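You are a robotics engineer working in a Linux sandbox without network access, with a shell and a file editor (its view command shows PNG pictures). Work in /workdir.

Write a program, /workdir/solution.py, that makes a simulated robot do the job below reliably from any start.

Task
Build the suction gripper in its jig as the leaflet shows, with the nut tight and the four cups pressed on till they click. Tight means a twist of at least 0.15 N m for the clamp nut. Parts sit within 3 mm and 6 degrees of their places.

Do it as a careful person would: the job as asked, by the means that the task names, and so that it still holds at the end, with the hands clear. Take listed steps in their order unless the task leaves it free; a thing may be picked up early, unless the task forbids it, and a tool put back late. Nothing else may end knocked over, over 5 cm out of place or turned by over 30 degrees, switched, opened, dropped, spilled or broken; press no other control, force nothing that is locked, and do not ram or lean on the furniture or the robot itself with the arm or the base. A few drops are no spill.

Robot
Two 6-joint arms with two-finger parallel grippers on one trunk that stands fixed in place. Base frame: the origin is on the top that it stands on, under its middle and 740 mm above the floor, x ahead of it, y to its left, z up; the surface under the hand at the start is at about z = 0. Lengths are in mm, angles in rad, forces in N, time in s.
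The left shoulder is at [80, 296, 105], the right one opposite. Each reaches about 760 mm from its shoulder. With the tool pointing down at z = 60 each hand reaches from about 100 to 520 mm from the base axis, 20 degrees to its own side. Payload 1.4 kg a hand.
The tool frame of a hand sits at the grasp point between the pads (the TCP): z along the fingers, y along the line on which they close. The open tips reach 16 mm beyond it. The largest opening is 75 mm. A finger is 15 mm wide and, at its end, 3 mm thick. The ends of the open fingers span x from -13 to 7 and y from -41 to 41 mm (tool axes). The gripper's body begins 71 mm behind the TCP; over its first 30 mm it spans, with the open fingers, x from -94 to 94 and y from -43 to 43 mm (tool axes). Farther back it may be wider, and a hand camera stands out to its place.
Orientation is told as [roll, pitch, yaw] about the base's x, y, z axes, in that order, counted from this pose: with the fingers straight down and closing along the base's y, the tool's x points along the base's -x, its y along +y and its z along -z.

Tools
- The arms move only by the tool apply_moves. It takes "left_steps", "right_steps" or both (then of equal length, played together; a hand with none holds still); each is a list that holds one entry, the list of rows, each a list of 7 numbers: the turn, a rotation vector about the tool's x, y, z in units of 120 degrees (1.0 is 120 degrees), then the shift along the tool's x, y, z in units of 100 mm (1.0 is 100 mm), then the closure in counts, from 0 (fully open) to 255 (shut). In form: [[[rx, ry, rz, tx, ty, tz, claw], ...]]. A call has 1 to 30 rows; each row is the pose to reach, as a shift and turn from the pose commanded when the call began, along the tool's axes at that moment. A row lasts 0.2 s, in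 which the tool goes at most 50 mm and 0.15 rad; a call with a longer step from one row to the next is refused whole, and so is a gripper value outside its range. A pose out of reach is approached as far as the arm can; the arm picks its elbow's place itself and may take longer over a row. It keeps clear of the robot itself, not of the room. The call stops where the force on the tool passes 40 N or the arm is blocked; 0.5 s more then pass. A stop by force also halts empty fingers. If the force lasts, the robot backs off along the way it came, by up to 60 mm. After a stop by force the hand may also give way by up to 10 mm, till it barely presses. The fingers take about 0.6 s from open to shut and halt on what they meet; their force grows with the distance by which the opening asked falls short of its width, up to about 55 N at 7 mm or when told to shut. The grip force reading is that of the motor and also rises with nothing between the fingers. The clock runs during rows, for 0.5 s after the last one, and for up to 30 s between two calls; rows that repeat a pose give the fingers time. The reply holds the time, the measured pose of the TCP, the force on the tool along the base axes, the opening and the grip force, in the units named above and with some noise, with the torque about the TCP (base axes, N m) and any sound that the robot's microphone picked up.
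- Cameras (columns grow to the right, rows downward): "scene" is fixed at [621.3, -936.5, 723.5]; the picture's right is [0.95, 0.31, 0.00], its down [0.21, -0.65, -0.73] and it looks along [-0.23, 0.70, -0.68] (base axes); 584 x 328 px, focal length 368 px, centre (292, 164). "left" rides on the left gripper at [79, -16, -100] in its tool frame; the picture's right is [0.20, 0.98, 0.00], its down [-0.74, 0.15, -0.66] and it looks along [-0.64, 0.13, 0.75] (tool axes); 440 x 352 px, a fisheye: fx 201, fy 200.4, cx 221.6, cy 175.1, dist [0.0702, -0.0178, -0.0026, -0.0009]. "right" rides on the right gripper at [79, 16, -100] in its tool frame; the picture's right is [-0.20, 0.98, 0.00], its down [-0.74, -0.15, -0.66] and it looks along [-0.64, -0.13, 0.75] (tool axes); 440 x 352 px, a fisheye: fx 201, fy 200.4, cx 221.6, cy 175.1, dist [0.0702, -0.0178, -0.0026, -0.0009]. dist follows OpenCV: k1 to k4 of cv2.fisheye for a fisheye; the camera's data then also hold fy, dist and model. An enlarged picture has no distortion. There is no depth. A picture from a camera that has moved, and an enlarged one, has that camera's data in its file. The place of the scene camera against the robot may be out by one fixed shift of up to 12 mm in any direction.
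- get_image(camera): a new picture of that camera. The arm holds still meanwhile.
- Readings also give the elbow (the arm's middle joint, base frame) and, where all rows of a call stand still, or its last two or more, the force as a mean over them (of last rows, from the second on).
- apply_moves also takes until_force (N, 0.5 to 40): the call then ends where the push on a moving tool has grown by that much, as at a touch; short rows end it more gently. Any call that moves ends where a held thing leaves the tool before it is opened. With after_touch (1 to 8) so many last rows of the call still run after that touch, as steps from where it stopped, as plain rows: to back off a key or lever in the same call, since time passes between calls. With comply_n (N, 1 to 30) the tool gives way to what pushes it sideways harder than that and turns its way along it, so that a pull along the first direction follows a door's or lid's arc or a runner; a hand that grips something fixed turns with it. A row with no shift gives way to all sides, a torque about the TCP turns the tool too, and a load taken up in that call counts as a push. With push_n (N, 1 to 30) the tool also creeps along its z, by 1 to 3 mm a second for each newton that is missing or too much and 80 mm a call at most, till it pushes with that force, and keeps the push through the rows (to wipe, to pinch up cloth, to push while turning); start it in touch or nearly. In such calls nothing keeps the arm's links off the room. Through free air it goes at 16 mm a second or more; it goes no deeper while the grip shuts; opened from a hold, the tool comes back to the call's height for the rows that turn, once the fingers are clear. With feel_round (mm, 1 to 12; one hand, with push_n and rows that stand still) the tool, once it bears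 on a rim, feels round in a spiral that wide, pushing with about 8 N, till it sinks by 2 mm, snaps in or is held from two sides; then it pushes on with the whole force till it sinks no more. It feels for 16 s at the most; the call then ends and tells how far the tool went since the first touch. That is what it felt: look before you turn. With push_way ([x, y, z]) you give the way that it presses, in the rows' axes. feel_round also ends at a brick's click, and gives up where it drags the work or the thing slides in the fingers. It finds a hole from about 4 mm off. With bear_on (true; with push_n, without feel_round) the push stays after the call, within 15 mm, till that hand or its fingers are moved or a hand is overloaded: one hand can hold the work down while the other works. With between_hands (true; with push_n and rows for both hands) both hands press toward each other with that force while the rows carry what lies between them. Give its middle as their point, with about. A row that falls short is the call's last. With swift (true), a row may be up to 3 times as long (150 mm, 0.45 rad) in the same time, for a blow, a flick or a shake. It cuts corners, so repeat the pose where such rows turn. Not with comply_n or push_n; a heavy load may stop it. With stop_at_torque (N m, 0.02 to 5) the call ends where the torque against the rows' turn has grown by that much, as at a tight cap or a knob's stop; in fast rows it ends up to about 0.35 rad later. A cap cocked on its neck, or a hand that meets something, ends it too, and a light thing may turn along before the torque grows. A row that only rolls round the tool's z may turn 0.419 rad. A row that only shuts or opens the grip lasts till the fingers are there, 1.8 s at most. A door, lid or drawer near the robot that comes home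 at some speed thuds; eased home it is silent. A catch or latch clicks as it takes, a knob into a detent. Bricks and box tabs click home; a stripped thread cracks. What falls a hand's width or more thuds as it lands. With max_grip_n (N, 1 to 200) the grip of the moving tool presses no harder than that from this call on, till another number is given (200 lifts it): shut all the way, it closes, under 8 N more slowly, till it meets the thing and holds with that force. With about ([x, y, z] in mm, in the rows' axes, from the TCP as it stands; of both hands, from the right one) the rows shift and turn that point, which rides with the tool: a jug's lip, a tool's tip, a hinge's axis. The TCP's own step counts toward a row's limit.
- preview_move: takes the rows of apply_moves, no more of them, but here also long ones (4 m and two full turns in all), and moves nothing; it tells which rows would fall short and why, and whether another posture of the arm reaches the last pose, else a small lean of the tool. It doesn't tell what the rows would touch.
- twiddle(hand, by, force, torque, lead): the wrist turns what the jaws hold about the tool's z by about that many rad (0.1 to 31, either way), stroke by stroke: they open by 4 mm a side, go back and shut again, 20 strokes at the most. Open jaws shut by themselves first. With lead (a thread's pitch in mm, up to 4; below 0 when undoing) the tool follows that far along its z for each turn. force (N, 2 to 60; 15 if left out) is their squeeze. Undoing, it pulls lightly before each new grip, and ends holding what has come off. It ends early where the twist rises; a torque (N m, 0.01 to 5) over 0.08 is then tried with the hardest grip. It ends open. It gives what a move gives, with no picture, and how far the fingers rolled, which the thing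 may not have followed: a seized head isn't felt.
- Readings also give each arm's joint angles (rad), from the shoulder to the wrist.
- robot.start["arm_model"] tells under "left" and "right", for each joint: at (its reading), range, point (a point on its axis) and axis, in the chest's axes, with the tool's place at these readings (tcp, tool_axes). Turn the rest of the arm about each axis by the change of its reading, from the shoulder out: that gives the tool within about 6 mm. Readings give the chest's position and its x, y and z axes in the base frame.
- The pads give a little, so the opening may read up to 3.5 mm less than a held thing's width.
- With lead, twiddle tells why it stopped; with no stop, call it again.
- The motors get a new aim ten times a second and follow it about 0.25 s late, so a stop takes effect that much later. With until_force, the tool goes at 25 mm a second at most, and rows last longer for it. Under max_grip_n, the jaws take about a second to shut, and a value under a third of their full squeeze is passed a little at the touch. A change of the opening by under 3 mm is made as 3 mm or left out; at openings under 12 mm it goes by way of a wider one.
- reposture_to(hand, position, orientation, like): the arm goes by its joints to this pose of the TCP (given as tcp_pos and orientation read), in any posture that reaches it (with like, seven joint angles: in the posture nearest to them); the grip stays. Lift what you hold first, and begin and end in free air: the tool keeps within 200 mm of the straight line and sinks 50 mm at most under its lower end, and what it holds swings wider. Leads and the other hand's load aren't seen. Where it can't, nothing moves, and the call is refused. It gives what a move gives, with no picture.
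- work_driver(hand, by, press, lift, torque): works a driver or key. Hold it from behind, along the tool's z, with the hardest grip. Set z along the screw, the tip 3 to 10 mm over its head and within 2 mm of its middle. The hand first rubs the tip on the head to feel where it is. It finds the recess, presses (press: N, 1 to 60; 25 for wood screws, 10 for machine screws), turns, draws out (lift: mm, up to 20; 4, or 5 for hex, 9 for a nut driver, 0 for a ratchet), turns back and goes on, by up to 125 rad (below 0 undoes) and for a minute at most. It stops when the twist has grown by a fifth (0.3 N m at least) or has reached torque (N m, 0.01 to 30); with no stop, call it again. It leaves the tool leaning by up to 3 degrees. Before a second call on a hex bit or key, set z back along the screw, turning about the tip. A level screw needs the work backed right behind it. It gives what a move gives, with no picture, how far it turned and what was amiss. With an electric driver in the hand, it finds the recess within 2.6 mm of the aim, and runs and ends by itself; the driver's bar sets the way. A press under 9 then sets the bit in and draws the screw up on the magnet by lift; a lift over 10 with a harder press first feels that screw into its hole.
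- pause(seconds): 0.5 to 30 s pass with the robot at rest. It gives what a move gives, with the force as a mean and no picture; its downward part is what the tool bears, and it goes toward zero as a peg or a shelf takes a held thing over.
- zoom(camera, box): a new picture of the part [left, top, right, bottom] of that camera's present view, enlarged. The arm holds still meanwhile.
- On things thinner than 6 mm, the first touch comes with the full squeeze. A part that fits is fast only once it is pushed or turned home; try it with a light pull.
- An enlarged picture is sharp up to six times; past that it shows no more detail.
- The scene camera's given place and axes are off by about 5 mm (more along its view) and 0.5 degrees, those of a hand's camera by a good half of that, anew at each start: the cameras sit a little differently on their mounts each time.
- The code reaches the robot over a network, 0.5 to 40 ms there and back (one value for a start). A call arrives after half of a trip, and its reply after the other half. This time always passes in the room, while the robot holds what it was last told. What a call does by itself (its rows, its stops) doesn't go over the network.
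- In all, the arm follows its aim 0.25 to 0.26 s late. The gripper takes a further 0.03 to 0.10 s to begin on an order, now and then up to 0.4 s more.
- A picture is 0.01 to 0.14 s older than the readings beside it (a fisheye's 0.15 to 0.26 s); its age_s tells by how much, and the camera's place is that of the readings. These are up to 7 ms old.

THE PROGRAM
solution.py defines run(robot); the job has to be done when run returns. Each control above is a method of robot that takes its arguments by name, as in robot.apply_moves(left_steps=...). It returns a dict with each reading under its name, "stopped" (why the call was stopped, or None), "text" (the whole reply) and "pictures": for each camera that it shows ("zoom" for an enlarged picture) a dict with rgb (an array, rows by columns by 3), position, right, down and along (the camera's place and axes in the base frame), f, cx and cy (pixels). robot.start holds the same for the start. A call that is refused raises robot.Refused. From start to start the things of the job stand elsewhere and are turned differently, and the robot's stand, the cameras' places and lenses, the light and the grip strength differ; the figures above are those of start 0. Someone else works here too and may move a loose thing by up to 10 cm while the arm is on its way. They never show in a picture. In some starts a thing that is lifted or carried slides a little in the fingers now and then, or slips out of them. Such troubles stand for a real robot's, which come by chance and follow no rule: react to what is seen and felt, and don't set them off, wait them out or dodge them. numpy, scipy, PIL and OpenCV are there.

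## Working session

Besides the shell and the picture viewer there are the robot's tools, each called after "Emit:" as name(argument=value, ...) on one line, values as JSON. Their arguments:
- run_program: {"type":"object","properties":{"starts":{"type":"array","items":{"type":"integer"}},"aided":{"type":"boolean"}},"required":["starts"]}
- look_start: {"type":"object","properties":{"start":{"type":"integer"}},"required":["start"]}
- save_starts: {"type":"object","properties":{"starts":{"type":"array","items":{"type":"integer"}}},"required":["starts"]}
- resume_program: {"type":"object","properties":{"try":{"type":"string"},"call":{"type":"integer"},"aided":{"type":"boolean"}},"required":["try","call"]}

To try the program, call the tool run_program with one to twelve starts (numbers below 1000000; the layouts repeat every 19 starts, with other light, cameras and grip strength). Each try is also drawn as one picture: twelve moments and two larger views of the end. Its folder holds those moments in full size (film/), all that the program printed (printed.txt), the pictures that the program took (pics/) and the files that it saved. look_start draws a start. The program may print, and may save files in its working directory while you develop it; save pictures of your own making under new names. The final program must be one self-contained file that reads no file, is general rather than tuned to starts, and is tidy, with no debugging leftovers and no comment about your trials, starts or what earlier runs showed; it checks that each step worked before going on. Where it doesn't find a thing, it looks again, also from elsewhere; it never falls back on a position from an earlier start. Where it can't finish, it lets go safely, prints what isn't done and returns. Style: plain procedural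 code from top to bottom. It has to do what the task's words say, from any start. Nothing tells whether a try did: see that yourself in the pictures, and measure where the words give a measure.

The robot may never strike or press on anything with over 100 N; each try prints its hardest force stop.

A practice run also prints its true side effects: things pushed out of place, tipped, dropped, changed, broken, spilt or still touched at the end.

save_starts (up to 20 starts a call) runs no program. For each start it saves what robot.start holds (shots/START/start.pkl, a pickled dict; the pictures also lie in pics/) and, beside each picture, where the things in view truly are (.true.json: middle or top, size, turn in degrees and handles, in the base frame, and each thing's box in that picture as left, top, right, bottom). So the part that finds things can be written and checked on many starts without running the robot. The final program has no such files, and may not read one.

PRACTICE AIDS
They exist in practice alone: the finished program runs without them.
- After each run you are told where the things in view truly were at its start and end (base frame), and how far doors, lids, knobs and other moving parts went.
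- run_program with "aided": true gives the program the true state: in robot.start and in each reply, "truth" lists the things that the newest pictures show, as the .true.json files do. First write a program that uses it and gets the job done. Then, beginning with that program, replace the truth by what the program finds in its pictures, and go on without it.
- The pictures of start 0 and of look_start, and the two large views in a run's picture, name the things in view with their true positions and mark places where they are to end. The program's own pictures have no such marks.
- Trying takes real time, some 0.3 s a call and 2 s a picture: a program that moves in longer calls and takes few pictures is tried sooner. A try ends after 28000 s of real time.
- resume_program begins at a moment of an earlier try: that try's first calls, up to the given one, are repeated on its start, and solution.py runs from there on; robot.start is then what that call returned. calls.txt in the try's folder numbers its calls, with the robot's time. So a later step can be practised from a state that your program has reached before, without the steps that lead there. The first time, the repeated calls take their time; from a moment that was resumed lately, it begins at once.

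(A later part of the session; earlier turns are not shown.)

```bash
cd /workdir && cat src/50_survey.py
```

```text
# ------------------------------------------------------------------ looking

STOCK = {"hub": 1, "stem": 4, "long arm": 1, "short arm": 1, "ejector": 1, "nut": 1, "spring": 4, "cup": 4}
TABLE_MIDDLE, TABLE_REACH = np.array([350.0, 0.0]), 760


def things(kind=None, state=None):
    return [t for t in S["things"] if kind in (None, t["kind"]) and state in (None, t["state"])]


def add_thing(kind, pose, state="loose"):
    S["things"].append(dict(kind=kind, pose=pose, state=state, failures=[]))
    log("add", kind, vector(pose)[:3], np.degrees(yaw_of(pose)))  # dev
    return S["things"][-1]


def forget(thing):
    """Strikes off a part that is not where it was thought to be; the next search begins there."""
    S["things"] = [other for other in S["things"] if other is not thing]
    S["lost at"] = thing["pose"][:3, 3]
    log("FORGET", thing["kind"], thing["pose"][:3, 3])  # dev


def on_table(T):
    """The same pose, level and with the table at its proper height."""
    return upright(T[0, 3], T[1, 3], yaw_of(T))


def nearest_twin(kind, T, like):
    """Of the poses in which a thing looks the same as at T, the one nearest to another."""
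    spin, folds = yaw_of(inv(T) @ like), KINDS[kind]["folds"]
    return T @ turn(2, spin - wrap(spin, 2 * np.pi / folds) if folds else spin)


def bodies(camera, but=(), margin=None):
    """All that a camera may see, as (shape, pose); with a margin, as hulls that are so much too big."""
    found = []
    for thing in S["things"]:
        about = KINDS[thing["kind"]]
        if about["shape"] and thing["state"] != "held" and not any(thing is b for b in but):
            found.append((about["shape"] if margin is None else filled(about["hulls"], margin), thing["pose"]))
    for hand in HANDS:
        arm = S[hand]
        found.append((fingers(arm["gap"]), tool_at(hand)) if hand == camera else (filled(arm_hulls(hand), 8), np.eye(4)))
        if arm["load"] and not any(arm["load"] is b for b in but):
            found.append((KINDS[arm["load"]["kind"]]["shape"], tool_at(hand) @ arm["grip"]))
    return found


def peek(camera, points, margin=10.0):
    """An enlarged picture that takes in the points and so many mm round them."""
    lens = S["scene"] if camera == "scene" else S[camera]["fisheye"]
    pose = S["scene error"] @ lens["told"] if camera == "scene" else tool_at(camera) @ S[camera]["lens"]
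    local = moved(inv(pose), np.reshape(points, (-1, 3)))
    uv, extra = project(lens, local), (margin * lens["f"] / norm(local))[:, None]
    limit = np.array(lens["size"])
    low, high = np.clip((uv - extra).min(0), 0, limit), np.clip((uv + extra).max(0), 0, limit)
    side = np.clip((high - low).max(), 60, 300)
    corner = np.clip((low + high - side) / 2, 0, limit - side)
    reply = S["robot"].zoom(camera=camera, box=[int(v) for v in (*corner, *(corner + side))])
    return prepared(reply["pictures"]["zoom"], pose)


def corners_of(kind, T):
    signs = np.array(list(itertools.product((-1, 1), repeat=3)))
    return np.vstack([moved(T @ frame, signs * half) for frame, half, _ in KINDS[kind]["hulls"]])


def scene_picture():
    """The scene camera's view of the table at four times its size, pieced together."""
    whole = prepared(S["robot"].get_image(camera="scene")["pictures"]["scene"])
    width, height = np.array(whole["size"]) // 4
    rgb = cv2.resize(whole["rgb"][:4 * height, :4 * width].astype(np.float32), None, fx=4, fy=4)
    spots = pixels(whole, table_spots(40))
    for i, j in np.unique((spots[inside(whole, spots, 0)] // [width, height]).astype(int).clip(0, 3), axis=0):
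        box = [int(v) for v in (i * width, j * height, (i + 1) * width, (j + 1) * height)]
        tile = cv2.resize(S["robot"].zoom(camera="scene", box=box)["pictures"]["zoom"]["rgb"], (4 * width, 4 * height))
        area = rgb[4 * box[1]:4 * box[3], 4 * box[0]:4 * box[2]]
        area[:] = tile * (area.mean((0, 1)) / tile.mean((0, 1)))
    picture = prepared(dict(whole, rgb=rgb, f=4 * whole["f"], cx=4 * whole["cx"], cy=4 * whole["cy"]))
    return dict(picture, pose=S["scene error"] @ picture["told"])


def table_spots(step):
    """Spots on the table that a hand can reach."""
    spots = np.stack(np.meshgrid(np.arange(-60, 800, step), np.arange(-720, 721, step), 0.0), -1).reshape(-1, 3)
    reach = np.array([norm(spots[:, :2] - S[hand]["base"][:2]) for hand in HANDS]).min(0)
    return spots[(reach > 110) & (reach < 740)]


def parked(hand, swing):
    return np.array([swing * np.sign(S[hand]["base"][1]), -0.45, 1.9, 1.45, 0, 0])


def park_swings(hand):
    """The swings at which an arm can wait, those that hide least from the scene camera first."""
    whole, spots = S["scene"], table_spots(25)
    weight, swings = np.exp(-(norm(spots[:, :2] - [330, 0]) / 350) ** 2), np.array([0.9, 1.2, 1.5, 1.9, 2.3])
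    seen = [weight @ sampled(open_view(whole, [(filled(arm_hulls(hand, parked(hand, swing))), np.eye(4))]), pixels(whole, spots))
            for swing in swings]
    return swings[np.argsort(-np.array(seen) / weight.sum() + 0.02 * np.abs(swings - 1.5))]


def draw_back(hand, swing):
    """Folds an arm and swings it aside; nothing on the table has to be known for that."""
    folded = parked(hand, swing)
    return follow(hand, spaced(hand, [S[hand]["q"], np.r_[S[hand]["q"][0], folded[1:]], folded], 38, 0.115), 75)


def find_jig(camera, picture, centre, reach):
    """Adds the jig if a picture shows it; the scene camera is levelled by it."""
    found = find(picture, "jig", centre, reach, bodies(camera, margin=8), sureness=12)
    log("jig", camera, [f[:2] for f in found])  # dev
    if found and found[0][0] > 0.6:
        seen = fit_pose([picture], KINDS["jig"]["shape"], found[0][2], [5, 5, 8, 0.006, 0.006, 0.02], bodies(camera))[0]
        jig = on_table(shift(0.5 * (at_height(picture, pixels(picture, seen[:3, 3]), 0) - seen[:3, 3])) @ seen)
        picture["pose"] = jig @ inv(seen) @ picture["pose"]
        S["jig"], S["adrift"] = add_thing("jig", jig, "fixed"), camera != "scene"
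        if camera == "scene":
            S["scene error"] = jig @ inv(seen)


def find_jig_and_leaflet():
    """Finds both: with the scene camera, or else with the hands' cameras from high up. Returns the scene camera's picture."""
    for choice in range(2):
        for hand in HANDS:
            draw_back(hand, park_swings(hand)[choice])
        overview = scene_picture()
        S["overview"] = open_view(S["scene"], bodies("scene", margin=10))
        if not things("jig"):
            find_jig("scene", overview, TABLE_MIDDLE, 450)
        if things("jig"):
            find_leaflet("scene", overview)
        if things("leaflet"):
            return overview
    for (shoulder, elbow), swing, hand in itertools.product(((-0.42, 1.62), (-0.55, 1.45)), (0.3, -0.4, 1.0), HANDS):
        if not things("leaflet") and go_to(hand, np.r_[parked(hand, swing)[0], shoulder, elbow, 1.45, 0, 0], 75):
            picture = peek(hand, moved(tool_at(hand), [[x, y, 300] for x in (-200, 120) for y in (-300, 300)]))
            if not things("jig"):
                find_jig(hand, picture, at_height(picture, np.array(picture["size"]) / 2, 0), 300)
                if things("jig"):
                    find_leaflet("scene", overview)
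            if things("jig") and not things("leaflet"):
                find_leaflet(hand, picture)
    return overview


def find_leaflet(camera, picture):
    hiding = bodies(camera, margin=8)
    mask, shape, fits = open_view(picture, hiding), KINDS["leaflet"]["shape"], []
    for blob in blobs(picture, mask, "leaflet", TABLE_MIDDLE, TABLE_REACH, KINDS["leaflet"]["middle"][2])[:2]:
        facing = np.arctan2(blob[1], blob[0]) - np.pi / 2
        trials = [slide(picture, mask, "leaflet", upright(*blob[:2], facing + yaw) @ shift(0, 26), 120)
                  for yaw in np.arange(-1.2, 1.21, 0.12)]
        for standing, T in sorted(trials, key=lambda trial: -trial[0])[:5]:
            for nudge in (-20, 0, 20):
                P, share = settle_on_table(picture, "leaflet", T @ shift(0, nudge), hiding, 25, 2)
                fits.append((share + slide(picture, mask, "leaflet", P, 0)[0], P))
    merit, T = max(fits, key=lambda fit: fit[0], default=(0, None))
    log("leaflet", merit, np.round(sorted([f[0] for f in fits])[::-1], 2))  # dev
    if merit > 0.65:
        add_thing("leaflet", on_table(T), "fixed")
        along = nearest_twin("jig", S["jig"]["pose"], T)
        add_thing("wall", upright(T[0, 3], T[1, 3], yaw_of(along)) @ shift(0, 110), "fixed")


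def find_tray(picture, hiding):
    mask = open_view(picture, hiding)
    for blob in blobs(picture, mask, "tray", TABLE_MIDDLE, TABLE_REACH, KINDS["tray"]["middle"][2])[:1]:
        standing, T = slide(picture, mask, "tray", upright(*blob[:2]), 30)
        if standing > 0.5:
            add_thing("tray", on_table(T), "fixed")


def sight_jig(hand, sighting, reach):
    """Measures the jig in a picture from a hand's camera; returns whether it was seen well."""
    arm, jig, shape = S[hand], S["jig"]["pose"], KINDS["jig"]["shape"]
    tool = tool_at(hand, sighting["q"])
    picture, hiding, T = dict(sighting["picture"], pose=tool @ arm["lens"]), [(fingers(75), tool)], jig
    if reach > 15:
        found = find(picture, "jig", jig[:2, 3], 3 * reach, hiding, sureness=15)
        T = nearest_twin("jig", found[0][2], jig) if found else jig
    px = max(min(reach, 15) * scale_at(picture, T[:3, 3]), 6)
    T, share, count, doubt = fit_pose([picture], shape, T, [20, 20, 20, 0.1, 0.1, 0.1], hiding, np.geomspace(px, 2.5, 5))
    log("sight jig", hand, round(share, 2), count, round(picture["f"]), vector(inv(jig) @ T) * [1, 1, 1, 1000, 1000, 1000], np.sqrt(np.diag(doubt)) * [1, 1, 1, 1000, 1000, 1000])  # dev
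    if share < 0.85: show("jig", picture, [(shape, T)], hiding)  # dev
    doubt = 2 * doubt + np.diag(np.square([0.5, 0.5, 0.3, 0.001, 0.001, 0.002]))
    sighting.update(seen=inv(picture["pose"]) @ T, weight=np.linalg.cholesky(inv(doubt)))
    return share > 0.7 and count > 60


def viewpoints(hand, swings, count):
    """Random arm angles at which the hand points downward, well clear of all things."""
    angles = S["dice"].uniform([swings[0], -0.6, 0.7, 0, -0.6, -1.9], [swings[1], 1.2, 2.5, 1.45, 0.6, 1.9], (count, 6))
    tools = tool_at(hand, angles)
    able = (tools[:, 2, 2] < -0.65) & (tools[:, 2, 3] > 120) & (tools[:, 2, 3] < 330)
    room, lowest = clearance(tools[able], gripper_balls(hand, 75), surroundings(hand) + KINDS["mast"]["hulls"], 60)
    return angles[able][(room > 55) & (lowest > 110) & (own_room(hand, angles[able], 75) > 5)]


def in_view(hand, angles, points):
    """For each set of angles: which points the hand's camera shows clear of the fingers, and the way to them."""
    tools = tool_at(hand, angles)
    sight = points - (tools @ S[hand]["lens"])[:, None, :3, 3]
    local = sight @ tools[:, :3, :3]
    ahead, aside = np.arctan2(-local[..., 0], local[..., 2]), np.arctan2(np.abs(local[..., 1]), norm(local[..., ::2]))
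    return (ahead > 0) & (ahead < 0.6) & (aside < 0.6), sight


def jig_views(hand, count):
    """Arm angles, as unlike as may be, from which the hand's camera has a good view of the jig."""
    jig = S["jig"]["pose"]
    way = jig[:2, 3] - S[hand]["base"][:2]
    angles = viewpoints(hand, np.arctan2(way[1], way[0]) + np.array([-0.7, 0.7]), 30000)
    shown, sight = in_view(hand, angles, moved(jig, [[x, y, 23] for x in (-120, 0, 120) for y in (-82, 0, 82)]))
    distance = norm(sight[:, 4])
    good = (shown.mean(1) > 0.6) & (distance < max(300, norm(way) - 170)) & (sight[:, 4, 2] < -0.55 * distance)
    angles, merit = angles[good], (shown.mean(1) + distance / 400 - 0.1 * norm(angles[:, 4:]))[good]
    log("views", len(angles))  # dev
    views = [angles[merit.argmax()]] if len(angles) else []
    while 0 < len(views) < count:
        views.append(angles[np.argmax(norm((angles[:, None] - views) * [2, 1.5, 1.5, 1.5, 1.5, 0.7]).min(1))])
    return views


def learn_lens(hand, pictures):
    """Finds how a hand's camera truly sits, from its view of the open fingers."""
    arm = S[hand]
    own, shape, lens = [dict(picture, pose=arm["told lens"]) for picture in pictures], fingers(75), arm["told lens"]
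    spread = [4, 4, 8, 0.005, 0.005, 0.005]
    fits = [fit_pose(own[:2], shape, np.eye(4), spread, (), (20, 10, 5, 2.5), lens, [x, 0, z, 0, 0, 0], 60)
            for x, z in itertools.product((-4, 0, 4), (-8, 0, 8))]
    start = vector(inv(lens) @ max(fits, key=lambda fit: fit[1])[0] @ lens)
    T, share, _, _ = fit_pose(own, shape, np.eye(4), spread, (), (5, 3, 2.5), lens, start, 150)
    log("lens", hand, np.round([f[1] for f in fits], 2), share, vector(T) * [1, 1, 1, 1000, 1000, 1000])  # dev
    show("lens", own[0], [(fingers(75), T)], [])  # dev
    arm["lens"] = inv(T) @ arm["told lens"]
    adopt(hand, arm["errors"])


def anchor_jig(hand):
    """Moves a jig that only a hand's camera has found so that this arm stands where it is told to."""
    arm = S[hand]
    drift = upright(*(arm["base"][:2] + arm["errors"][7:9]), arm["errors"][0] + arm["errors"][12]) @ shift(*-arm["base"][:2])
    S["jig"]["pose"], S["adrift"] = inv(drift) @ S["jig"]["pose"], False
    log("anchor", milli(drift), S["jig"]["pose"][:3, 3])  # dev
    arm["errors"][[0, 7, 8, 12]] = 0
    learn_errors(hand)


def calibrate(hand, count):
    """Learns an arm's errors from views of the jig. Returns whether there were enough."""
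    arm, views, sightings, close_ups = S[hand], jig_views(hand, count), [], []
    while views:
        view = views.pop(np.argmin(norm(np.array(views) - arm["q"])) if sightings else 0)
        if not go_to(hand, view, 75):
            continue
        reach = 40 if len(arm["sightings"]) < 2 else 15
        sightings.append(dict(q=arm["q"], picture=peek(hand, corners_of("jig", S["jig"]["pose"]), reach)))
        if len(close_ups) < 4:
            close_ups.append(peek(hand, moved(tool_at(hand), [[0, 45, 10], [0, -45, 10]])))
        if sight_jig(hand, sightings[-1], reach):
            arm["sightings"].append(sightings[-1])
            learn_errors(hand)
    if arm["sightings"]:
        learn_lens(hand, close_ups)
        arm["sightings"] = [sighting for sighting in sightings if sight_jig(hand, sighting, 6)]
    if len(arm["sightings"]) < 3:
        return False
    learn_errors(hand)
    if S["adrift"]:
        anchor_jig(hand)
    log(hand, "errors", arm["errors"][:6] * 1000, arm["errors"][6:] * ([1] * 4 + [1000] * 3 + [1] * 3 + [1000] * 3), "rms", S["rms"], len(arm["sightings"]))  # dev
    return True


def label_side():
    """Finds the jig's axes as the leaflet has them, with the label toward -x."""
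    patch, ink = np.stack(np.meshgrid(np.arange(-108, -35, 0.5), np.arange(-74, -54, 0.5), 23.0), -1)[:, :, 0], np.zeros(2)
    sightings = [sighting for hand in HANDS for sighting in S[hand]["sightings"]]
    for sighting, side in itertools.product(sightings, (0, 1)):
        picture = sighting["picture"]
        uv = project(picture, moved(sighting["seen"] @ turn(2, side * np.pi), patch))
        light = sampled(np.log(picture["planes"][..., 0] + 4), uv)
        detail = np.abs(light - cv2.GaussianBlur(light, (0, 0), 4)) * inside(picture, uv)
        ink[side] += np.minimum(detail, 0.05).mean()
    log("label", ink * 1000)  # dev
    for sighting in sightings:
        del sighting["picture"]
    S["front"] = S["jig"]["pose"] @ turn(2, np.pi * ink.argmax())


def missing():
    return [kind for kind, count in STOCK.items() if len(things(kind)) < count]


def refit(picture, kind, T, hiding, reach):
    """Fits a part that rests within reach (mm) of T. Returns how well it stands out, how well it fits, and its pose."""
    standing, T = slide(picture, open_view(picture, hiding), kind, T, reach)
    T, share = settle_on_table(picture, kind, T, hiding, 0.03 * KINDS[kind]["size"] + 2.5, 1.0, thorough=True)
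    return standing, share, T


def spot(camera, picture, kind, centre, reach, most, but=()):
    """The poses of up to most parts of a kind that a picture shows; a close-up settles what is doubtful."""
    found = find(picture, kind, centre, reach, bodies(camera, but, margin=2), most=most, sureness=3)
    log("stock", camera, kind, [(round(float(a), 2), round(float(b), 2), *T[:2, 3].round().astype(int).tolist()) for a, b, T in found])  # dev
    found, poses = [f for f in found if is_free(kind, f[2], but)], []
    if kind == "spring":  # its wire is too fine to show from afar
        found = sorted([(0.5, standing, T) for _, standing, T in found if standing > 0.3], key=lambda f: -f[1])
    for share, _, T in found[:most + 2]:
        if 0.35 < share < 0.7 and len(poses) < most:
            _, share, T = refit(peek(camera, corners_of(kind, T), 25), kind, on_table(T), bodies(camera, but), 10)
            log("   close-up", kind, round(float(share), 2), T[:2, 3])  # dev
        if share > 0.6:
            poses.append(on_table(T))
    return poses[:most]


def take_stock(camera, picture, centre, reach):
    """Adds the missing parts that a picture shows."""
    if not things("tray"):
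        find_tray(picture, bodies(camera, margin=4))
    for kind in sorted(missing(), key=lambda kind: KINDS[kind]["tint"] not in HUES):
        for T in spot(camera, picture, kind, centre, reach, STOCK[kind] - len(things(kind))):
            if is_free(kind, T):
                add_thing(kind, T)


def is_free(kind, T, but=()):
    """Whether a thing could stand there, beside all else that is known."""
    centre = moved(T, KINDS[kind]["middle"])[None]
    return all(distances(centre, one)[0] > 3 for one in thing_hulls(but) + arm_hulls("left")[:2] + arm_hulls("right")[:2])


def search(kinds):
    """Looks over the table with the hands' cameras, from one place after another, until no part of these kinds is missing.

    It begins near where a part was lost, or else with what the scene camera could not see.
    """
    near, S["lost at"] = S["lost at"], None
    spots = moved(S["front"], np.stack(np.meshgrid(np.arange(-600, 601, 25), np.arange(-380, 330, 25), 15), -1).reshape(-1, 3))
    spots = spots[np.all([distances(spots, one) > 5 for one in thing_hulls(things(state="loose"))], axis=0)]
    worth = np.exp(-(norm((moved(inv(S["front"]), spots)) / [520, 300, 1e9])) ** 4)
    if near is None:
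        worth *= 1 - 0.7 * sampled(S["overview"], pixels(S["scene"], spots))
    else:
        worth = 0.01 * worth + np.exp(-(norm(spots[:, :2] - near[:2]) / 130) ** 2)
    views = []
    for hand in HANDS:
        angles = viewpoints(hand, (-2.3, 2.3), 7000)
        shown, sight = in_view(hand, angles, spots)
        views += [(hand, q, good) for q, good in zip(angles, shown & (norm(sight) < 400) & (sight[..., 2] < -0.6 * norm(sight)))]
    for _ in range(30):
        if not set(missing()) & set(kinds):
            break
        hand, q, good = views.pop(np.argmax([worth[good].sum() * (1 + 0.4 * (hand == S["working"])) for hand, _, good in views]))
        if good.any() and go_to(hand, q, 75):
            picture = peek(hand, spots[good], 25)
            log("search", hand, spots[good].mean(0), good.sum(), round(worth.sum()), missing())  # dev
            take_stock(hand, picture, spots[good].mean(0)[:2], 260)
            worth[good] *= 0.5 - 0.38 * sampled(open_view(picture, bodies(hand)), pixels(picture, spots[good]))


def make_room(hand, goal=None):
    """Parks the other arm before this one sets to work, on the side away from the angles that it goes to."""
    other, S["working"] = other_of(hand), hand
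    if goal is not None:
        tools, balls = tool_at(hand, goal)[None], gripper_balls(hand, 75)
        rests = [S[other]["rest"], *[parked(other, swing) for swing in (1.5, 0.9, 0.3, 2.2)], parked(other, 1.5) + [0, 0.65, -0.65, 0, 0, 0]]
        S[other]["rest"] = max(rests, key=lambda q: clearance(tools, balls, arm_hulls(other, q)[2:], 110.0)[0][0])
    if norm(S[other]["q"] - S[other]["rest"]) < 0.2:
        return True
    if norm(tool_at(hand)[:2, 3] - S[other]["base"][:2]) < 330:
        travel(hand, S[hand]["rest"])
    return travel(other, S[other]["rest"], 75)


def go_to(hand, goal, gap=None):
    return not np.isnan(goal).any() and make_room(hand, goal) and travel(hand, goal, gap)


def begin(robot):
    S.update(robot=robot, things=[], heard="", working=None, dice=np.random.default_rng(0),
             scene=prepared(robot.start["pictures"]["scene"]))
    S["scene error"], S["lost at"] = np.eye(4), None
    S["count"] = 0  # dev
    for hand in HANDS:
        shoulder = robot.start["arm_model"][hand]["point"]
        base = np.array([*shoulder[0][:2], robot.start["chest position"][2]])
        S[hand] = dict(base=base, bias=np.zeros(6), claw=0, load=None, sightings=[], levels=[],
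                       fisheye=prepared(robot.start["pictures"][hand]))
    note(robot.start)
    for hand in HANDS:
        arm = S[hand]
        arm["lens"] = arm["told lens"] = inv(forward(hand, arm["q"])) @ arm["fisheye"]["told"]
        adopt(hand, np.zeros(len(DOUBT)))
    for hand in HANDS:
        S[hand]["rest"] = parked(hand, park_swings(hand)[0])
        reset_aim(hand)
    add_thing("mast", np.eye(4), "fixed")


def survey():
    """Finds all things and learns both arms' errors. Returns what stands in the way of the job, if anything."""
    picture = find_jig_and_leaflet()
    if not things("leaflet"):
        return "the jig or the leaflet was not found"
    take_stock("scene", picture, TABLE_MIDDLE, TABLE_REACH)
    S["main"] = min(HANDS, key=lambda hand: norm(S["jig"]["pose"][:2, 3] - S[hand]["base"][:2]))
    for hand in sorted(HANDS, key=lambda hand: (hand == S["main"]) != S["adrift"]):
        if not calibrate(hand, 10 if hand == S["main"] else 7):
            return "the %s arm could not be measured against the jig" % hand
    things("mast")[0]["pose"] = upright(*np.mean([S[hand]["errors"][7:9] for hand in HANDS], axis=0))
    label_side()
    search(STOCK)
```

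```bash
cd /workdir && cat src/60_plan.py src/70_handle.py
```

```text
# ------------------------------------------------------- choosing how to hold

PAD = np.array([-0.5, 0, 7.0])  # the middle of the pads' grip, in the tool's axes
ALL_ROUND = np.radians(np.arange(0, 360, 15))
TILTS = np.radians([0, 12, 24, 35, 45, 52])
STRETCHES = [(-12, 0), (-24, 0), (-36, 0), (48, 6), (53, 6), (58, 6)]  # tilt (degrees) and loss of depth of grips for hard places

# width: between the pads; holds: the points to grip; headings: where the fingers' back edges may point;
# high: a point to grip where those can't be reached; entry: how far above its seat a part first meets what takes it; keys: the points that have to meet their mates.
GRIPS = {
    "hub": dict(width=14, holds=[(0, 0, 42)], high=[(0, 0, 52)], headings=ALL_ROUND, entry=12.5, keys=[(25, 25, 0), (-25, -25, 0)]),
    "stem": dict(width=10, holds=[(0, 0, 42)], high=[(0, 0, 55)], headings=ALL_ROUND, entry=12.5, keys=[(0, 0, 0)]),
    "long arm": dict(width=24, holds=[(-23, 0, 13), (23, 0, 13)], headings=[0, np.pi], entry=49, keys=[(95, 0, 0), (-95, 0, 0)]),
    "short arm": dict(width=24, holds=[(0, y, 13) for y in (-32, -26, 26, 32)], headings=[np.pi / 2, -np.pi / 2], entry=49,
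                      keys=[(0, 60, 0), (0, -60, 0)]),
    "ejector": dict(width=48, holds=[(0, 0, 14)], headings=[0, np.pi], entry=31, keys=[(0, 17, 0), (0, -17, 0)]),
    "nut": dict(width=30, holds=[(0, 0, 14)], headings=ALL_ROUND, entry=9, keys=[(0, 0, 0)]),
    "spring": dict(width=16, holds=[(0, 0, 15)], high=[(0, 0, 21)], headings=ALL_ROUND, entry=33, keys=[(0, 0, 0)]),
    "cup": dict(width=40, squeeze=18, give=12, holds=[(0, 0, 22)], high=[(0, 0, 28)], headings=ALL_ROUND, entry=9, keys=[(0, 0, 0)]),
}


def wide_gap(kind):
    return min(GRIPS[kind]["width"] + 17, 75)


def narrow_gap(kind):
    return GRIPS[kind]["width"] + 9


def grasps(kind):
    """Tool poses in a part's axes, as (class, turn about the part's axis); how awkward each class is; and which are plain.

    A round part is held alike from all sides, so one class has them all. Only a plain grip will do for seating a part.
    """
    about, poses, awkward = GRIPS[kind], [], []
    groups = [[heading] for heading in about["headings"]] if KINDS[kind]["folds"] else [about["headings"]]
    plain = [(hold, tilt, 0) for hold in about["holds"] for tilt in TILTS]
    rare = [(hold, np.radians(tilt), loss) for hold in about["holds"] + about.get("high", []) for tilt, loss in STRETCHES]
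    for (hold, tilt, loss), headings in itertools.product(plain + rare, groups):
        poses.append(shift(*hold) @ turn(2, headings) @ turn(1, -tilt) @ DOWN @ shift(-PAD - [0, 0, loss]))
        awkward.append(((tilt - 0.21) / 0.3) ** 2 + norm(np.array(hold[:2])) / 30 + loss)
    return np.array(poses), np.array(awkward), np.arange(len(poses)) < len(plain) * len(groups)


def effort(hand, tools, gap, hulls, rise=0.0):
    """How hard it is to put the open gripper at each pose, coming from rise (mm) above; inf where it can't be done."""
    flat = tools.reshape(-1, 4, 4)
    q, cost = angles_for(hand, flat), np.full(len(flat), np.inf)
    able = np.flatnonzero(in_range(q, 0.02) & in_range(angles_for(hand, backed(flat, rise))) & (flat[:, 2, 2] < -0.4))
    balls, rooms = gripper_balls(hand, gap), np.full(len(flat), 20.0)
    for height in (0, 25, 55):
        if len(able):
            poses = backed(flat[able], height)
            room, lowest = clearance(poses, balls, hulls, 20.0)
            angles = angles_for(hand, poses)
            own = own_room(hand, np.where(np.isnan(angles), q[able], angles), gap)
            rooms[able] = np.minimum.reduce([rooms[able], room, own + 1.5])
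            able = able[(rooms[able] > 1.5) & (lowest > 1.2)]
    strain = 1.5 * q[able, 4] ** 2 + 0.15 * q[able, 5] ** 2 + 3 * np.maximum(1 - q[able, 2], 0) + 2 * np.maximum(q[able, 2] - 2.3, 0)
    cost[able] = strain + 5 * np.exp(-rooms[able] / 5)
    return cost.reshape(tools.shape[:-2])


def can_press(hand, tools, force):
    """Whether the arm may be ordered so far beyond each pose that it presses down with a force."""
    q = np.nan_to_num(angles_for(hand, tools.reshape(-1, 4, 4)))
    orders = q - force * np.array([jacobian(hand, one)[2] for one in q]) / STIFFNESS
    return (in_range(orders, -0.03) & (own_room(hand, orders, 40) > 0)).reshape(tools.shape[:-2])


def seating_effort(thing, tools):
    """How hard it is for the main hand to seat a part with the tool at each pose."""
    main, kind = S["main"], thing["kind"]
    cost = effort(main, tools, narrow_gap(kind), surroundings(main, [thing]), GRIPS[kind]["entry"] + 12)
    if kind == "nut":
        cost[tools[..., 2, 2] > -0.995] = np.inf  # the hand has to turn it about its own axis
    if kind == "cup":
        cost[~can_press(main, tools, 30)] = np.inf
    return cost


def twins(kind, T):
    """All the poses in which a part is the same as at T."""
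    folds = KINDS[kind]["folds"]
    return T @ turn(2, np.arange(folds) * 2 * np.pi / folds if folds else ALL_ROUND)


def resting_places(thing, count):
    """Poses on free parts of the table at which a part can be set down for a new grip."""
    jig, hulls = S["jig"]["pose"], thing_hulls([thing]) + arm_hulls("left")[:2] + arm_hulls("right")[:2]
    table = things("wall")[0]["pose"]
    spots = np.c_[S["dice"].uniform([60, -560, -np.pi], [520, 560, np.pi], (40 * count, 3))]
    poses = np.array([upright(*place) for place in spots])
    local = moved(inv(table), poses[:, :3, 3])
    reach = norm(poses[:, :2, 3] - S[S["main"]]["base"][:2])
    poses = poses[(local[:, 1] > -740) & (np.abs(local[:, 0] - moved(inv(table), jig[:3, 3])[0]) < 480) & (reach > 170) & (reach < 500)]
    room, _ = clearance(poses, load_balls(thing["kind"], np.eye(4)), hulls, 40.0)
    poses, room = poses[room > 14], room[room > 14]
    return poses[:count], 2 * np.exp(-room[:count] / 20)


def plan(thing, seat):
    """The first step of the best way to bring a part to its seat, by way of the table if need be.

    Returns the hand, the tool's pose on the part, and where to set it down (None for the seat); or None.
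    """
    kind, main = thing["kind"], S["main"]
    tools, awkward, plain = grasps(kind)
    hulls = {hand: surroundings(hand, [thing]) for hand in HANDS}
    taking = {hand: effort(hand, on_table(thing["pose"]) @ tools, wide_gap(kind), hulls[hand])
              + thing["failures"].count(hand) * S["dice"].uniform(0.5, 3, tools.shape[:2]) for hand in HANDS}
    useful = plain | np.any([taking[hand].min(1) < np.inf for hand in HANDS], axis=0)
    tools, awkward, plain, taking = tools[useful], awkward[useful], plain[useful], {hand: taking[hand][useful] for hand in HANDS}
    seating = np.where(plain, seating_effort(thing, twins(kind, seat)[:, None] @ tools[:, 0]).min(0) + awkward, np.inf)
    onward, places = {hand: np.where(hand == main, seating, np.inf) for hand in HANDS}, {hand: [None] * len(tools) for hand in HANDS}
    if (taking[main].min(1) + seating).min() > 5:
        poses, tight = resting_places(thing, 60 if KINDS[kind]["folds"] else 25)
        resting = {hand: effort(hand, poses[:, None, None] @ tools, wide_gap(kind), hulls[hand]).min(2) for hand in HANDS}
        for _ in range(3 if len(poses) else 0):
            rest = np.min([(resting[hand] + onward[hand]).min(1) for hand in HANDS], axis=0) + tight + 3
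            for hand in HANDS:
                through = resting[hand] + rest[:, None] + 0.3 * awkward
                for k in np.flatnonzero(through.min(0) < onward[hand]):
                    onward[hand][k], places[hand][k] = through[:, k].min(), poses[through[:, k].argmin()]
    totals = {hand: taking[hand] + onward[hand][:, None] for hand in HANDS}
    hand = min(HANDS, key=lambda hand: totals[hand].min())
    k, side = np.unravel_index(totals[hand].argmin(), totals[hand].shape)
    log("plan", kind, thing["pose"][:2, 3], hand, "cost", round(totals[hand].min(), 1), "tilt", round(np.degrees(np.pi - lean_of(tools[k, side]))), "to", None if places[hand][k] is None else places[hand][k][:2, 3])  # dev
    return (hand, tools[k, side], places[hand][k]) if totals[hand].min() < np.inf else None


# ------------------------------------------------------------ handling parts

ASIDE = [(0, 0)] + [(r * np.cos(2.4 * k), r * np.sin(2.4 * k)) for k, r in enumerate(np.linspace(1.1, 2, 5))]
THREAD = 7.5  # how far the nut has to be screwed down


def middle_of(thing):
    return moved(thing["pose"], KINDS[thing["kind"]]["middle"])


def rest_of(T):
    """How a thing at T rests on the table, wherever that is."""
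    return shift(-T[0, 3], -T[1, 3]) @ T


def relocate(hand, picture, thing, reach):
    """Fits a loose part near where it was last seen; returns whether it is there."""
    kind, hiding = thing["kind"], bodies(hand, but=[thing])
    standing, share, T = refit(picture, kind, on_table(thing["pose"]), hiding, reach)
    log("   relocate", kind, round(float(standing), 2), round(float(share), 2), T[:3, 3] - thing["pose"][:3, 3], round(wrap(yaw_of(T) - yaw_of(thing["pose"])), 3), round(picture["f"]))  # dev
    if reach > 20 or share < 0.6: show(kind, picture, [(KINDS[kind]["shape"], T)], hiding)  # dev
    there = share > 0.55 or (kind == "spring" and standing > 0.3 and scale_at(picture, T[:3, 3]) < 2)
    if there:
        thing["pose"] = T
    return there


def review(hand, target):
    """Checks the part under the hand and those round it, which may have been moved. Returns whether it was found."""
    picture = peek(hand, middle_of(target), 140)
    for thing in sorted(things(state="loose"), key=lambda thing: norm(middle_of(thing) - middle_of(target))):
        kind, old = thing["kind"], thing["pose"]
        marks = pixels(picture, corners_of(kind, old))
        shown = sampled(open_view(picture, bodies(hand, but=[thing])), marks).mean() > 0.6
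        if thing is target or (shown and norm(middle_of(thing) - middle_of(target)) < 130):
            if not relocate(hand, picture, thing, 18):
                found = spot(hand, picture, kind, old[:2, 3], 125, 1, [thing])
                log("   lost", kind, [T[:2, 3] - old[:2, 3] for T in found])  # dev
                if found:
                    thing["pose"] = found[0]
                elif thing is target:
                    return False
    return True


def measure(hand, thing):
    """Takes a close-up of a loose part; returns whether it shows.

    Its size in the picture tells how far off it is, and so how high over the table the arm truly is.
    """
    arm, kind = S[hand], thing["kind"]
    picture = peek(hand, corners_of(kind, thing["pose"]), 16)
    if not relocate(hand, picture, thing, 21):
        return False
    rough = kind == "spring"
    T, share, _, _ = fit_pose([picture], KINDS[kind]["shape"], on_table(thing["pose"]) if rough else thing["pose"],
                              [4, 4, 0.7 if rough else 4, 0.004, 0.004, 0.05], bodies(hand, but=[thing]), [], shift(middle_of(thing)),
                              finish=narrowing(picture, kind, thing["pose"], 1.6 if rough else 1.3))
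    log("   measure", kind, round(float(share), 2), T[:3, 3] - thing["pose"][:3, 3], "z", round(T[2, 3], 2))  # dev
    show("measure " + kind, picture, [(KINDS[kind]["shape"], T)], bodies(hand, but=[thing]))  # dev
    if share > 0.6:
        seen = inv(picture["pose"]) @ T
        if not rough:
            arm["levels"].append([*arm["q"], *seen[:3, 3]])
            learn_errors(hand)
        T = tool_at(hand) @ arm["lens"] @ seen
        thing["pose"] = shift(0, 0, np.clip(T[2, 3], -3, 3)) @ on_table(T)
    return True


def holding(hand):
    arm = S[hand]
    about = arm["load"] and GRIPS[arm["load"]["kind"]]
    return bool(about) and -5 - about.get("give", 0) < arm["gap"] + 1.5 - about["width"] < 5


def set_gap(hand, gap, squeeze=200):
    """Opens or shuts the fingers; a soft squeeze takes its time."""
    for _ in range(6):
        before = S[hand]["gap"]
        send(hand, [S[hand]["q"]] * (2 if squeeze == 200 else 5), gap, max_grip_n=squeeze)
        if squeeze == 200 or abs(S[hand]["gap"] - before) < 0.5:
            break


def rise(hand, height):
    return glide(hand, above(hand, tool_at(hand), height, S[hand]["gap"]))


def pick(hand, thing, grasp):
    """Takes a loose part with the tool at grasp, in the part's axes. Returns whether it is held."""
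    arm, kind, known = S[hand], thing["kind"], thing["pose"]
    T, gap = known @ grasp, wide_gap(kind)
    if not go_to(hand, angles_for(hand, above(hand, T, 108 - T[2, 3], gap)), gap):
        return False
    if not (review(hand, thing) and measure(hand, thing)):
        forget(thing)
        return False
    thing["pose"] = nearest_twin(kind, thing["pose"], known)
    T = thing["pose"] @ grasp
    if norm(T[:2, 3] - (known @ grasp)[:2, 3]) > 25 or effort(hand, on_table(thing["pose"]) @ grasp, gap, surroundings(hand, [thing])) == np.inf:
        return False
    glide(hand, above(hand, T, 108 - T[2, 3], gap))
    glide(hand, above(hand, T, 10, gap))
    settle(hand, T, 0, 1.2, PAD[None], rounds=4)
    seen = inv(tool_at(hand)) @ thing["pose"]
    set_gap(hand, 0, GRIPS[kind].get("squeeze", 200))
    arm["load"] = thing
    arm["grip"] = arm["taken"] = squared(kind, inv(tool_at(hand)) @ thing["pose"])
    thing["state"] = "held"
    log("   closed", arm["gap"], milli(seen @ grasp), milli(arm["grip"] @ grasp))  # dev
    if holding(hand):
        rise(hand, 40)
    if not holding(hand):
        log("   NOT HELD", arm["gap"])  # dev
        arm["load"], thing["state"] = None, "loose"
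        set_gap(hand, wide_gap(kind))
        rise(hand, 60)
    return holding(hand)


def squared(kind, grip):
    """A part's pose in the tool's axes after the pads have centred it and turned it square to themselves."""
    own = moved(inv(grip), PAD)
    closing = grip[1, :3] * [1, 1, 0]
    if len(GRIPS[kind]["headings"]) == 2:
        closing = np.round(closing)
    closing = unit(closing)
    pivot = moved(grip, own - closing * (own @ closing))
    R = motion([0, 0, 0, *np.cross(grip[:3, :3] @ closing, [0, 1, 0])])
    return shift(pivot * [1, 0, 1]) @ R @ shift(-pivot) @ grip


def let_go(hand, state, pose):
    """Opens the fingers and lifts them clear of the part, which is now at pose."""
    arm, thing = S[hand], S[hand]["load"]
    set_gap(hand, narrow_gap(thing["kind"]))
    arm["load"] = None
    thing.update(state=state, pose=pose)
    rise(hand, max(corners_of(thing["kind"], pose)[:, 2].max() + 32 - tool_at(hand)[2, 3], 25))
    reset_aim(hand)


def put(hand, place):
    """Sets the held part down on the table."""
    arm, kind = S[hand], S[hand]["load"]["kind"]
    tools = twins(kind, place) @ inv(arm["grip"])
    cost = effort(hand, shift(0, 0, 3) @ tools, wide_gap(kind), surroundings(hand))
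    T = tools[cost.argmin()]
    if cost.min() == np.inf or not go_to(hand, angles_for(hand, above(hand, T, 60, arm["gap"]))):
        return False
    glide(hand, above(hand, T, 4, arm["gap"]))
    glide(hand, shift(0, 0, -2) @ T, step=3)
    log("   put", milli(inv(T @ arm["grip"]) @ tool_at(hand) @ arm["grip"]))  # dev
    let_go(hand, "loose", on_table(tool_at(hand) @ arm["grip"]))
    return True


def built_shape():
    jig = S["jig"]["pose"]
    return KINDS["jig"]["shape"] + [part for thing in things(state="built") if thing["kind"] != "spring"
                                    for part in placed(KINDS[thing["kind"]]["shape"], inv(jig) @ thing["pose"])]


def check_grip(hand, picture):
    """Measures how the held part sits in the fingers. Returns whether it was seen well.

    Unless the picture clearly says otherwise, it still sits nearly as it was taken.
    """
    arm, kind, tool = S[hand], S[hand]["load"]["kind"], tool_at(hand)
    hiding, known, pad, shape = bodies(hand, but=[arm["load"]]), tool @ arm["taken"], tool @ shift(PAD), KINDS[kind]["shape"]
    slid, merit, _, _ = fit_pose([picture], shape, tool @ arm["grip"], [4, 1, 4, 0.015, 0.04, 0.02], hiding, [], pad,
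                                 finish=narrowing(picture, kind, known, 2.5))
    T, share, _, _ = fit_pose([picture], shape, known, [0.25, 0.15, 0.25, 0.002, 0.003, 0.003], hiding, [], pad,
                              0.5 * vector(inv(pad) @ slid @ inv(known) @ pad), finish=narrowing(picture, kind, known, 1.3))
    log("   loose", round(float(merit), 2), milli(inv(pad) @ slid @ inv(known) @ pad))  # dev
    if merit > max(share + 0.1, 0.5):
        T, share, arm["taken"] = slid, merit, inv(tool) @ nearest_twin(kind, slid, known)
    log("   in hand", round(float(share), 2), milli(inv(pad) @ T @ inv(known) @ pad), round(picture["f"]))  # dev
    if share > 0.5:
        arm["grip"] = inv(tool) @ nearest_twin(kind, T, known)
    return share > 0.5


def seat_in(hand, picture, seat):
    """Measures the jig, with what is built in it, in a picture. Returns the seat as this arm now sees it."""
    jig, px = S["jig"]["pose"], scale_at(picture, seat[:3, 3])
    hiding = bodies(hand, but=[S["jig"], *[thing for thing in things(state="built") if thing["kind"] != "spring"]])
    seen, share, count, doubt = fit_pose([picture], built_shape(), jig, [2, 2, 0.7, 0.003, 0.003, 0.006], hiding,
                                         [max(3 * px, 5), max(1.5 * px, 4)], shift(seat[:3, 3]), finish=[max(px, 3), 2.5])
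    log("   jig", round(float(share), 2), count, milli(inv(shift(seat[:3, 3])) @ seen @ inv(jig) @ shift(seat[:3, 3])), np.sqrt(np.diag(doubt))[:3])  # dev
    S["seen"] = seen  # dev
    return seen @ inv(jig) @ seat if share > 0.4 and count > 15 else seat


def aim_at(hand, seat):
    """Measures the held part and the jig in one picture. Returns the seat as this arm now sees it."""
    arm, kind = S[hand], S[hand]["load"]["kind"]
    picture = peek(hand, np.vstack([corners_of(kind, tool_at(hand) @ arm["grip"]), moved(seat, GRIPS[kind]["keys"])]), 14)
    check_grip(hand, picture)
    seen = seat_in(hand, picture, seat)
    show("aim " + kind, picture, [(built_shape(), S["seen"]), (KINDS[kind]["shape"], tool_at(hand) @ arm["grip"])], [(fingers(arm["gap"]), tool_at(hand))])  # dev
    return seen


def inspect(hand, thing):
    """Looks at a part that has been let go in its seat. Returns whether it sits there."""
    kind, seat = thing["kind"], thing["pose"]
    picture = peek(hand, corners_of(kind, seat), 22)
    thing["state"] = "placed"
    seen = seat_in(hand, picture, seat)
    hiding = bodies(hand, but=[thing])
    T, share, count, _ = fit_pose([picture], KINDS[kind]["shape"], seen, [0.6, 0.6, 2, 0.01, 0.01, 0.02], hiding, [],
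                                  finish=narrowing(picture, kind, seen, 2))
    log("   inspect", kind, round(float(share), 2), count, milli(inv(seen) @ T))  # dev
    show("inspect " + kind, picture, [(KINDS[kind]["shape"], T)], hiding)  # dev
    thing["state"] = "built"
    return share > 0.45 and norm((inv(seen) @ T)[:3, 3]) < 2.5


def over(hand, seat):
    """Where the held part is, in the axes of its seat."""
    return inv(seat) @ tool_at(hand) @ S[hand]["grip"]


def line_up(hand, seat, aside):
    """Holds the part just over its seat, so that sinking brings it to the mouth. Returns the seat as the arm sees it."""
    arm, about = S[hand], GRIPS[S[hand]["load"]["kind"]]
    glide(hand, shift(0, 0, about["entry"] + 12) @ seat @ inv(arm["grip"]), step=8)
    for look in range(4):
        seen = aim_at(hand, seat)
        meeting, keys = shift(*aside, about["entry"] - 0.5) @ seen @ inv(arm["grip"]), moved(arm["grip"], about["keys"])
        log("   miss", round(miss_of(hand, meeting, keys), 2))  # dev
        if look == 3 or (look and miss_of(hand, meeting, keys) < 0.5 + 0.2 * look):
            break
        settle(hand, meeting, 5, 0.5, keys)
    log("   hover", milli(over(hand, seen)), arm["force"])  # dev
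    return seen


def work_down(hand, seen, height):
    """Lets the part down to a height over its seat, shaking it where it catches. Returns whether it got there."""
    arm = S[hand]
    for side in (1.3, 2.0, 2.6):
        if over(hand, seen)[2, 3] > height:
            wiggle(hand, arm["grip"][:3, 3], 2.5, side, 150)
            log("   wiggled", milli(over(hand, seen)), arm["force"])  # dev
    return over(hand, seen)[2, 3] <= height


def insert(hand, seat):
    """Lowers the held part into its seat. Returns the seat as the arm sees it, if the part is home."""
    arm, kind = S[hand], S[hand]["load"]["kind"]
    entry = GRIPS[kind]["entry"]
    cost = seating_effort(arm["load"], shift(0, 0, 3) @ twins(kind, seat) @ inv(arm["grip"]))
    seat = twins(kind, seat)[cost.argmin()]
    if cost.min() == np.inf or not go_to(hand, angles_for(hand, above(hand, shift(0, 0, entry) @ seat @ inv(arm["grip"]), 30, arm["gap"]))):
        return None
    for aside in ASIDE:
        if not holding(hand):
            break
        seen = line_up(hand, seat, aside)
        sink(hand, over(hand, seen)[2, 3] - entry + 6)
        log("   sunk", milli(over(hand, seen)), arm["force"])  # dev
        checkpoint("sunk " + kind)  # dev
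        if kind == "nut":
            wiggle(hand, arm["grip"][:3, 3], 2.5, 1.3, 150)
            log("   wiggled", milli(over(hand, seen)), arm["force"])  # dev
            if abs(over(hand, seen)[2, 3] - THREAD) < 2:
                return seen
        elif work_down(hand, seen, entry - 4):
            glide(hand, shift(0, 0, -3) @ seen @ inv(arm["grip"]), step=4)
            log("   down", milli(over(hand, seen)), arm["force"])  # dev
            if work_down(hand, seen, 3.5 if kind == "cup" else 2) and holding(hand):
                return seen
    return None
```

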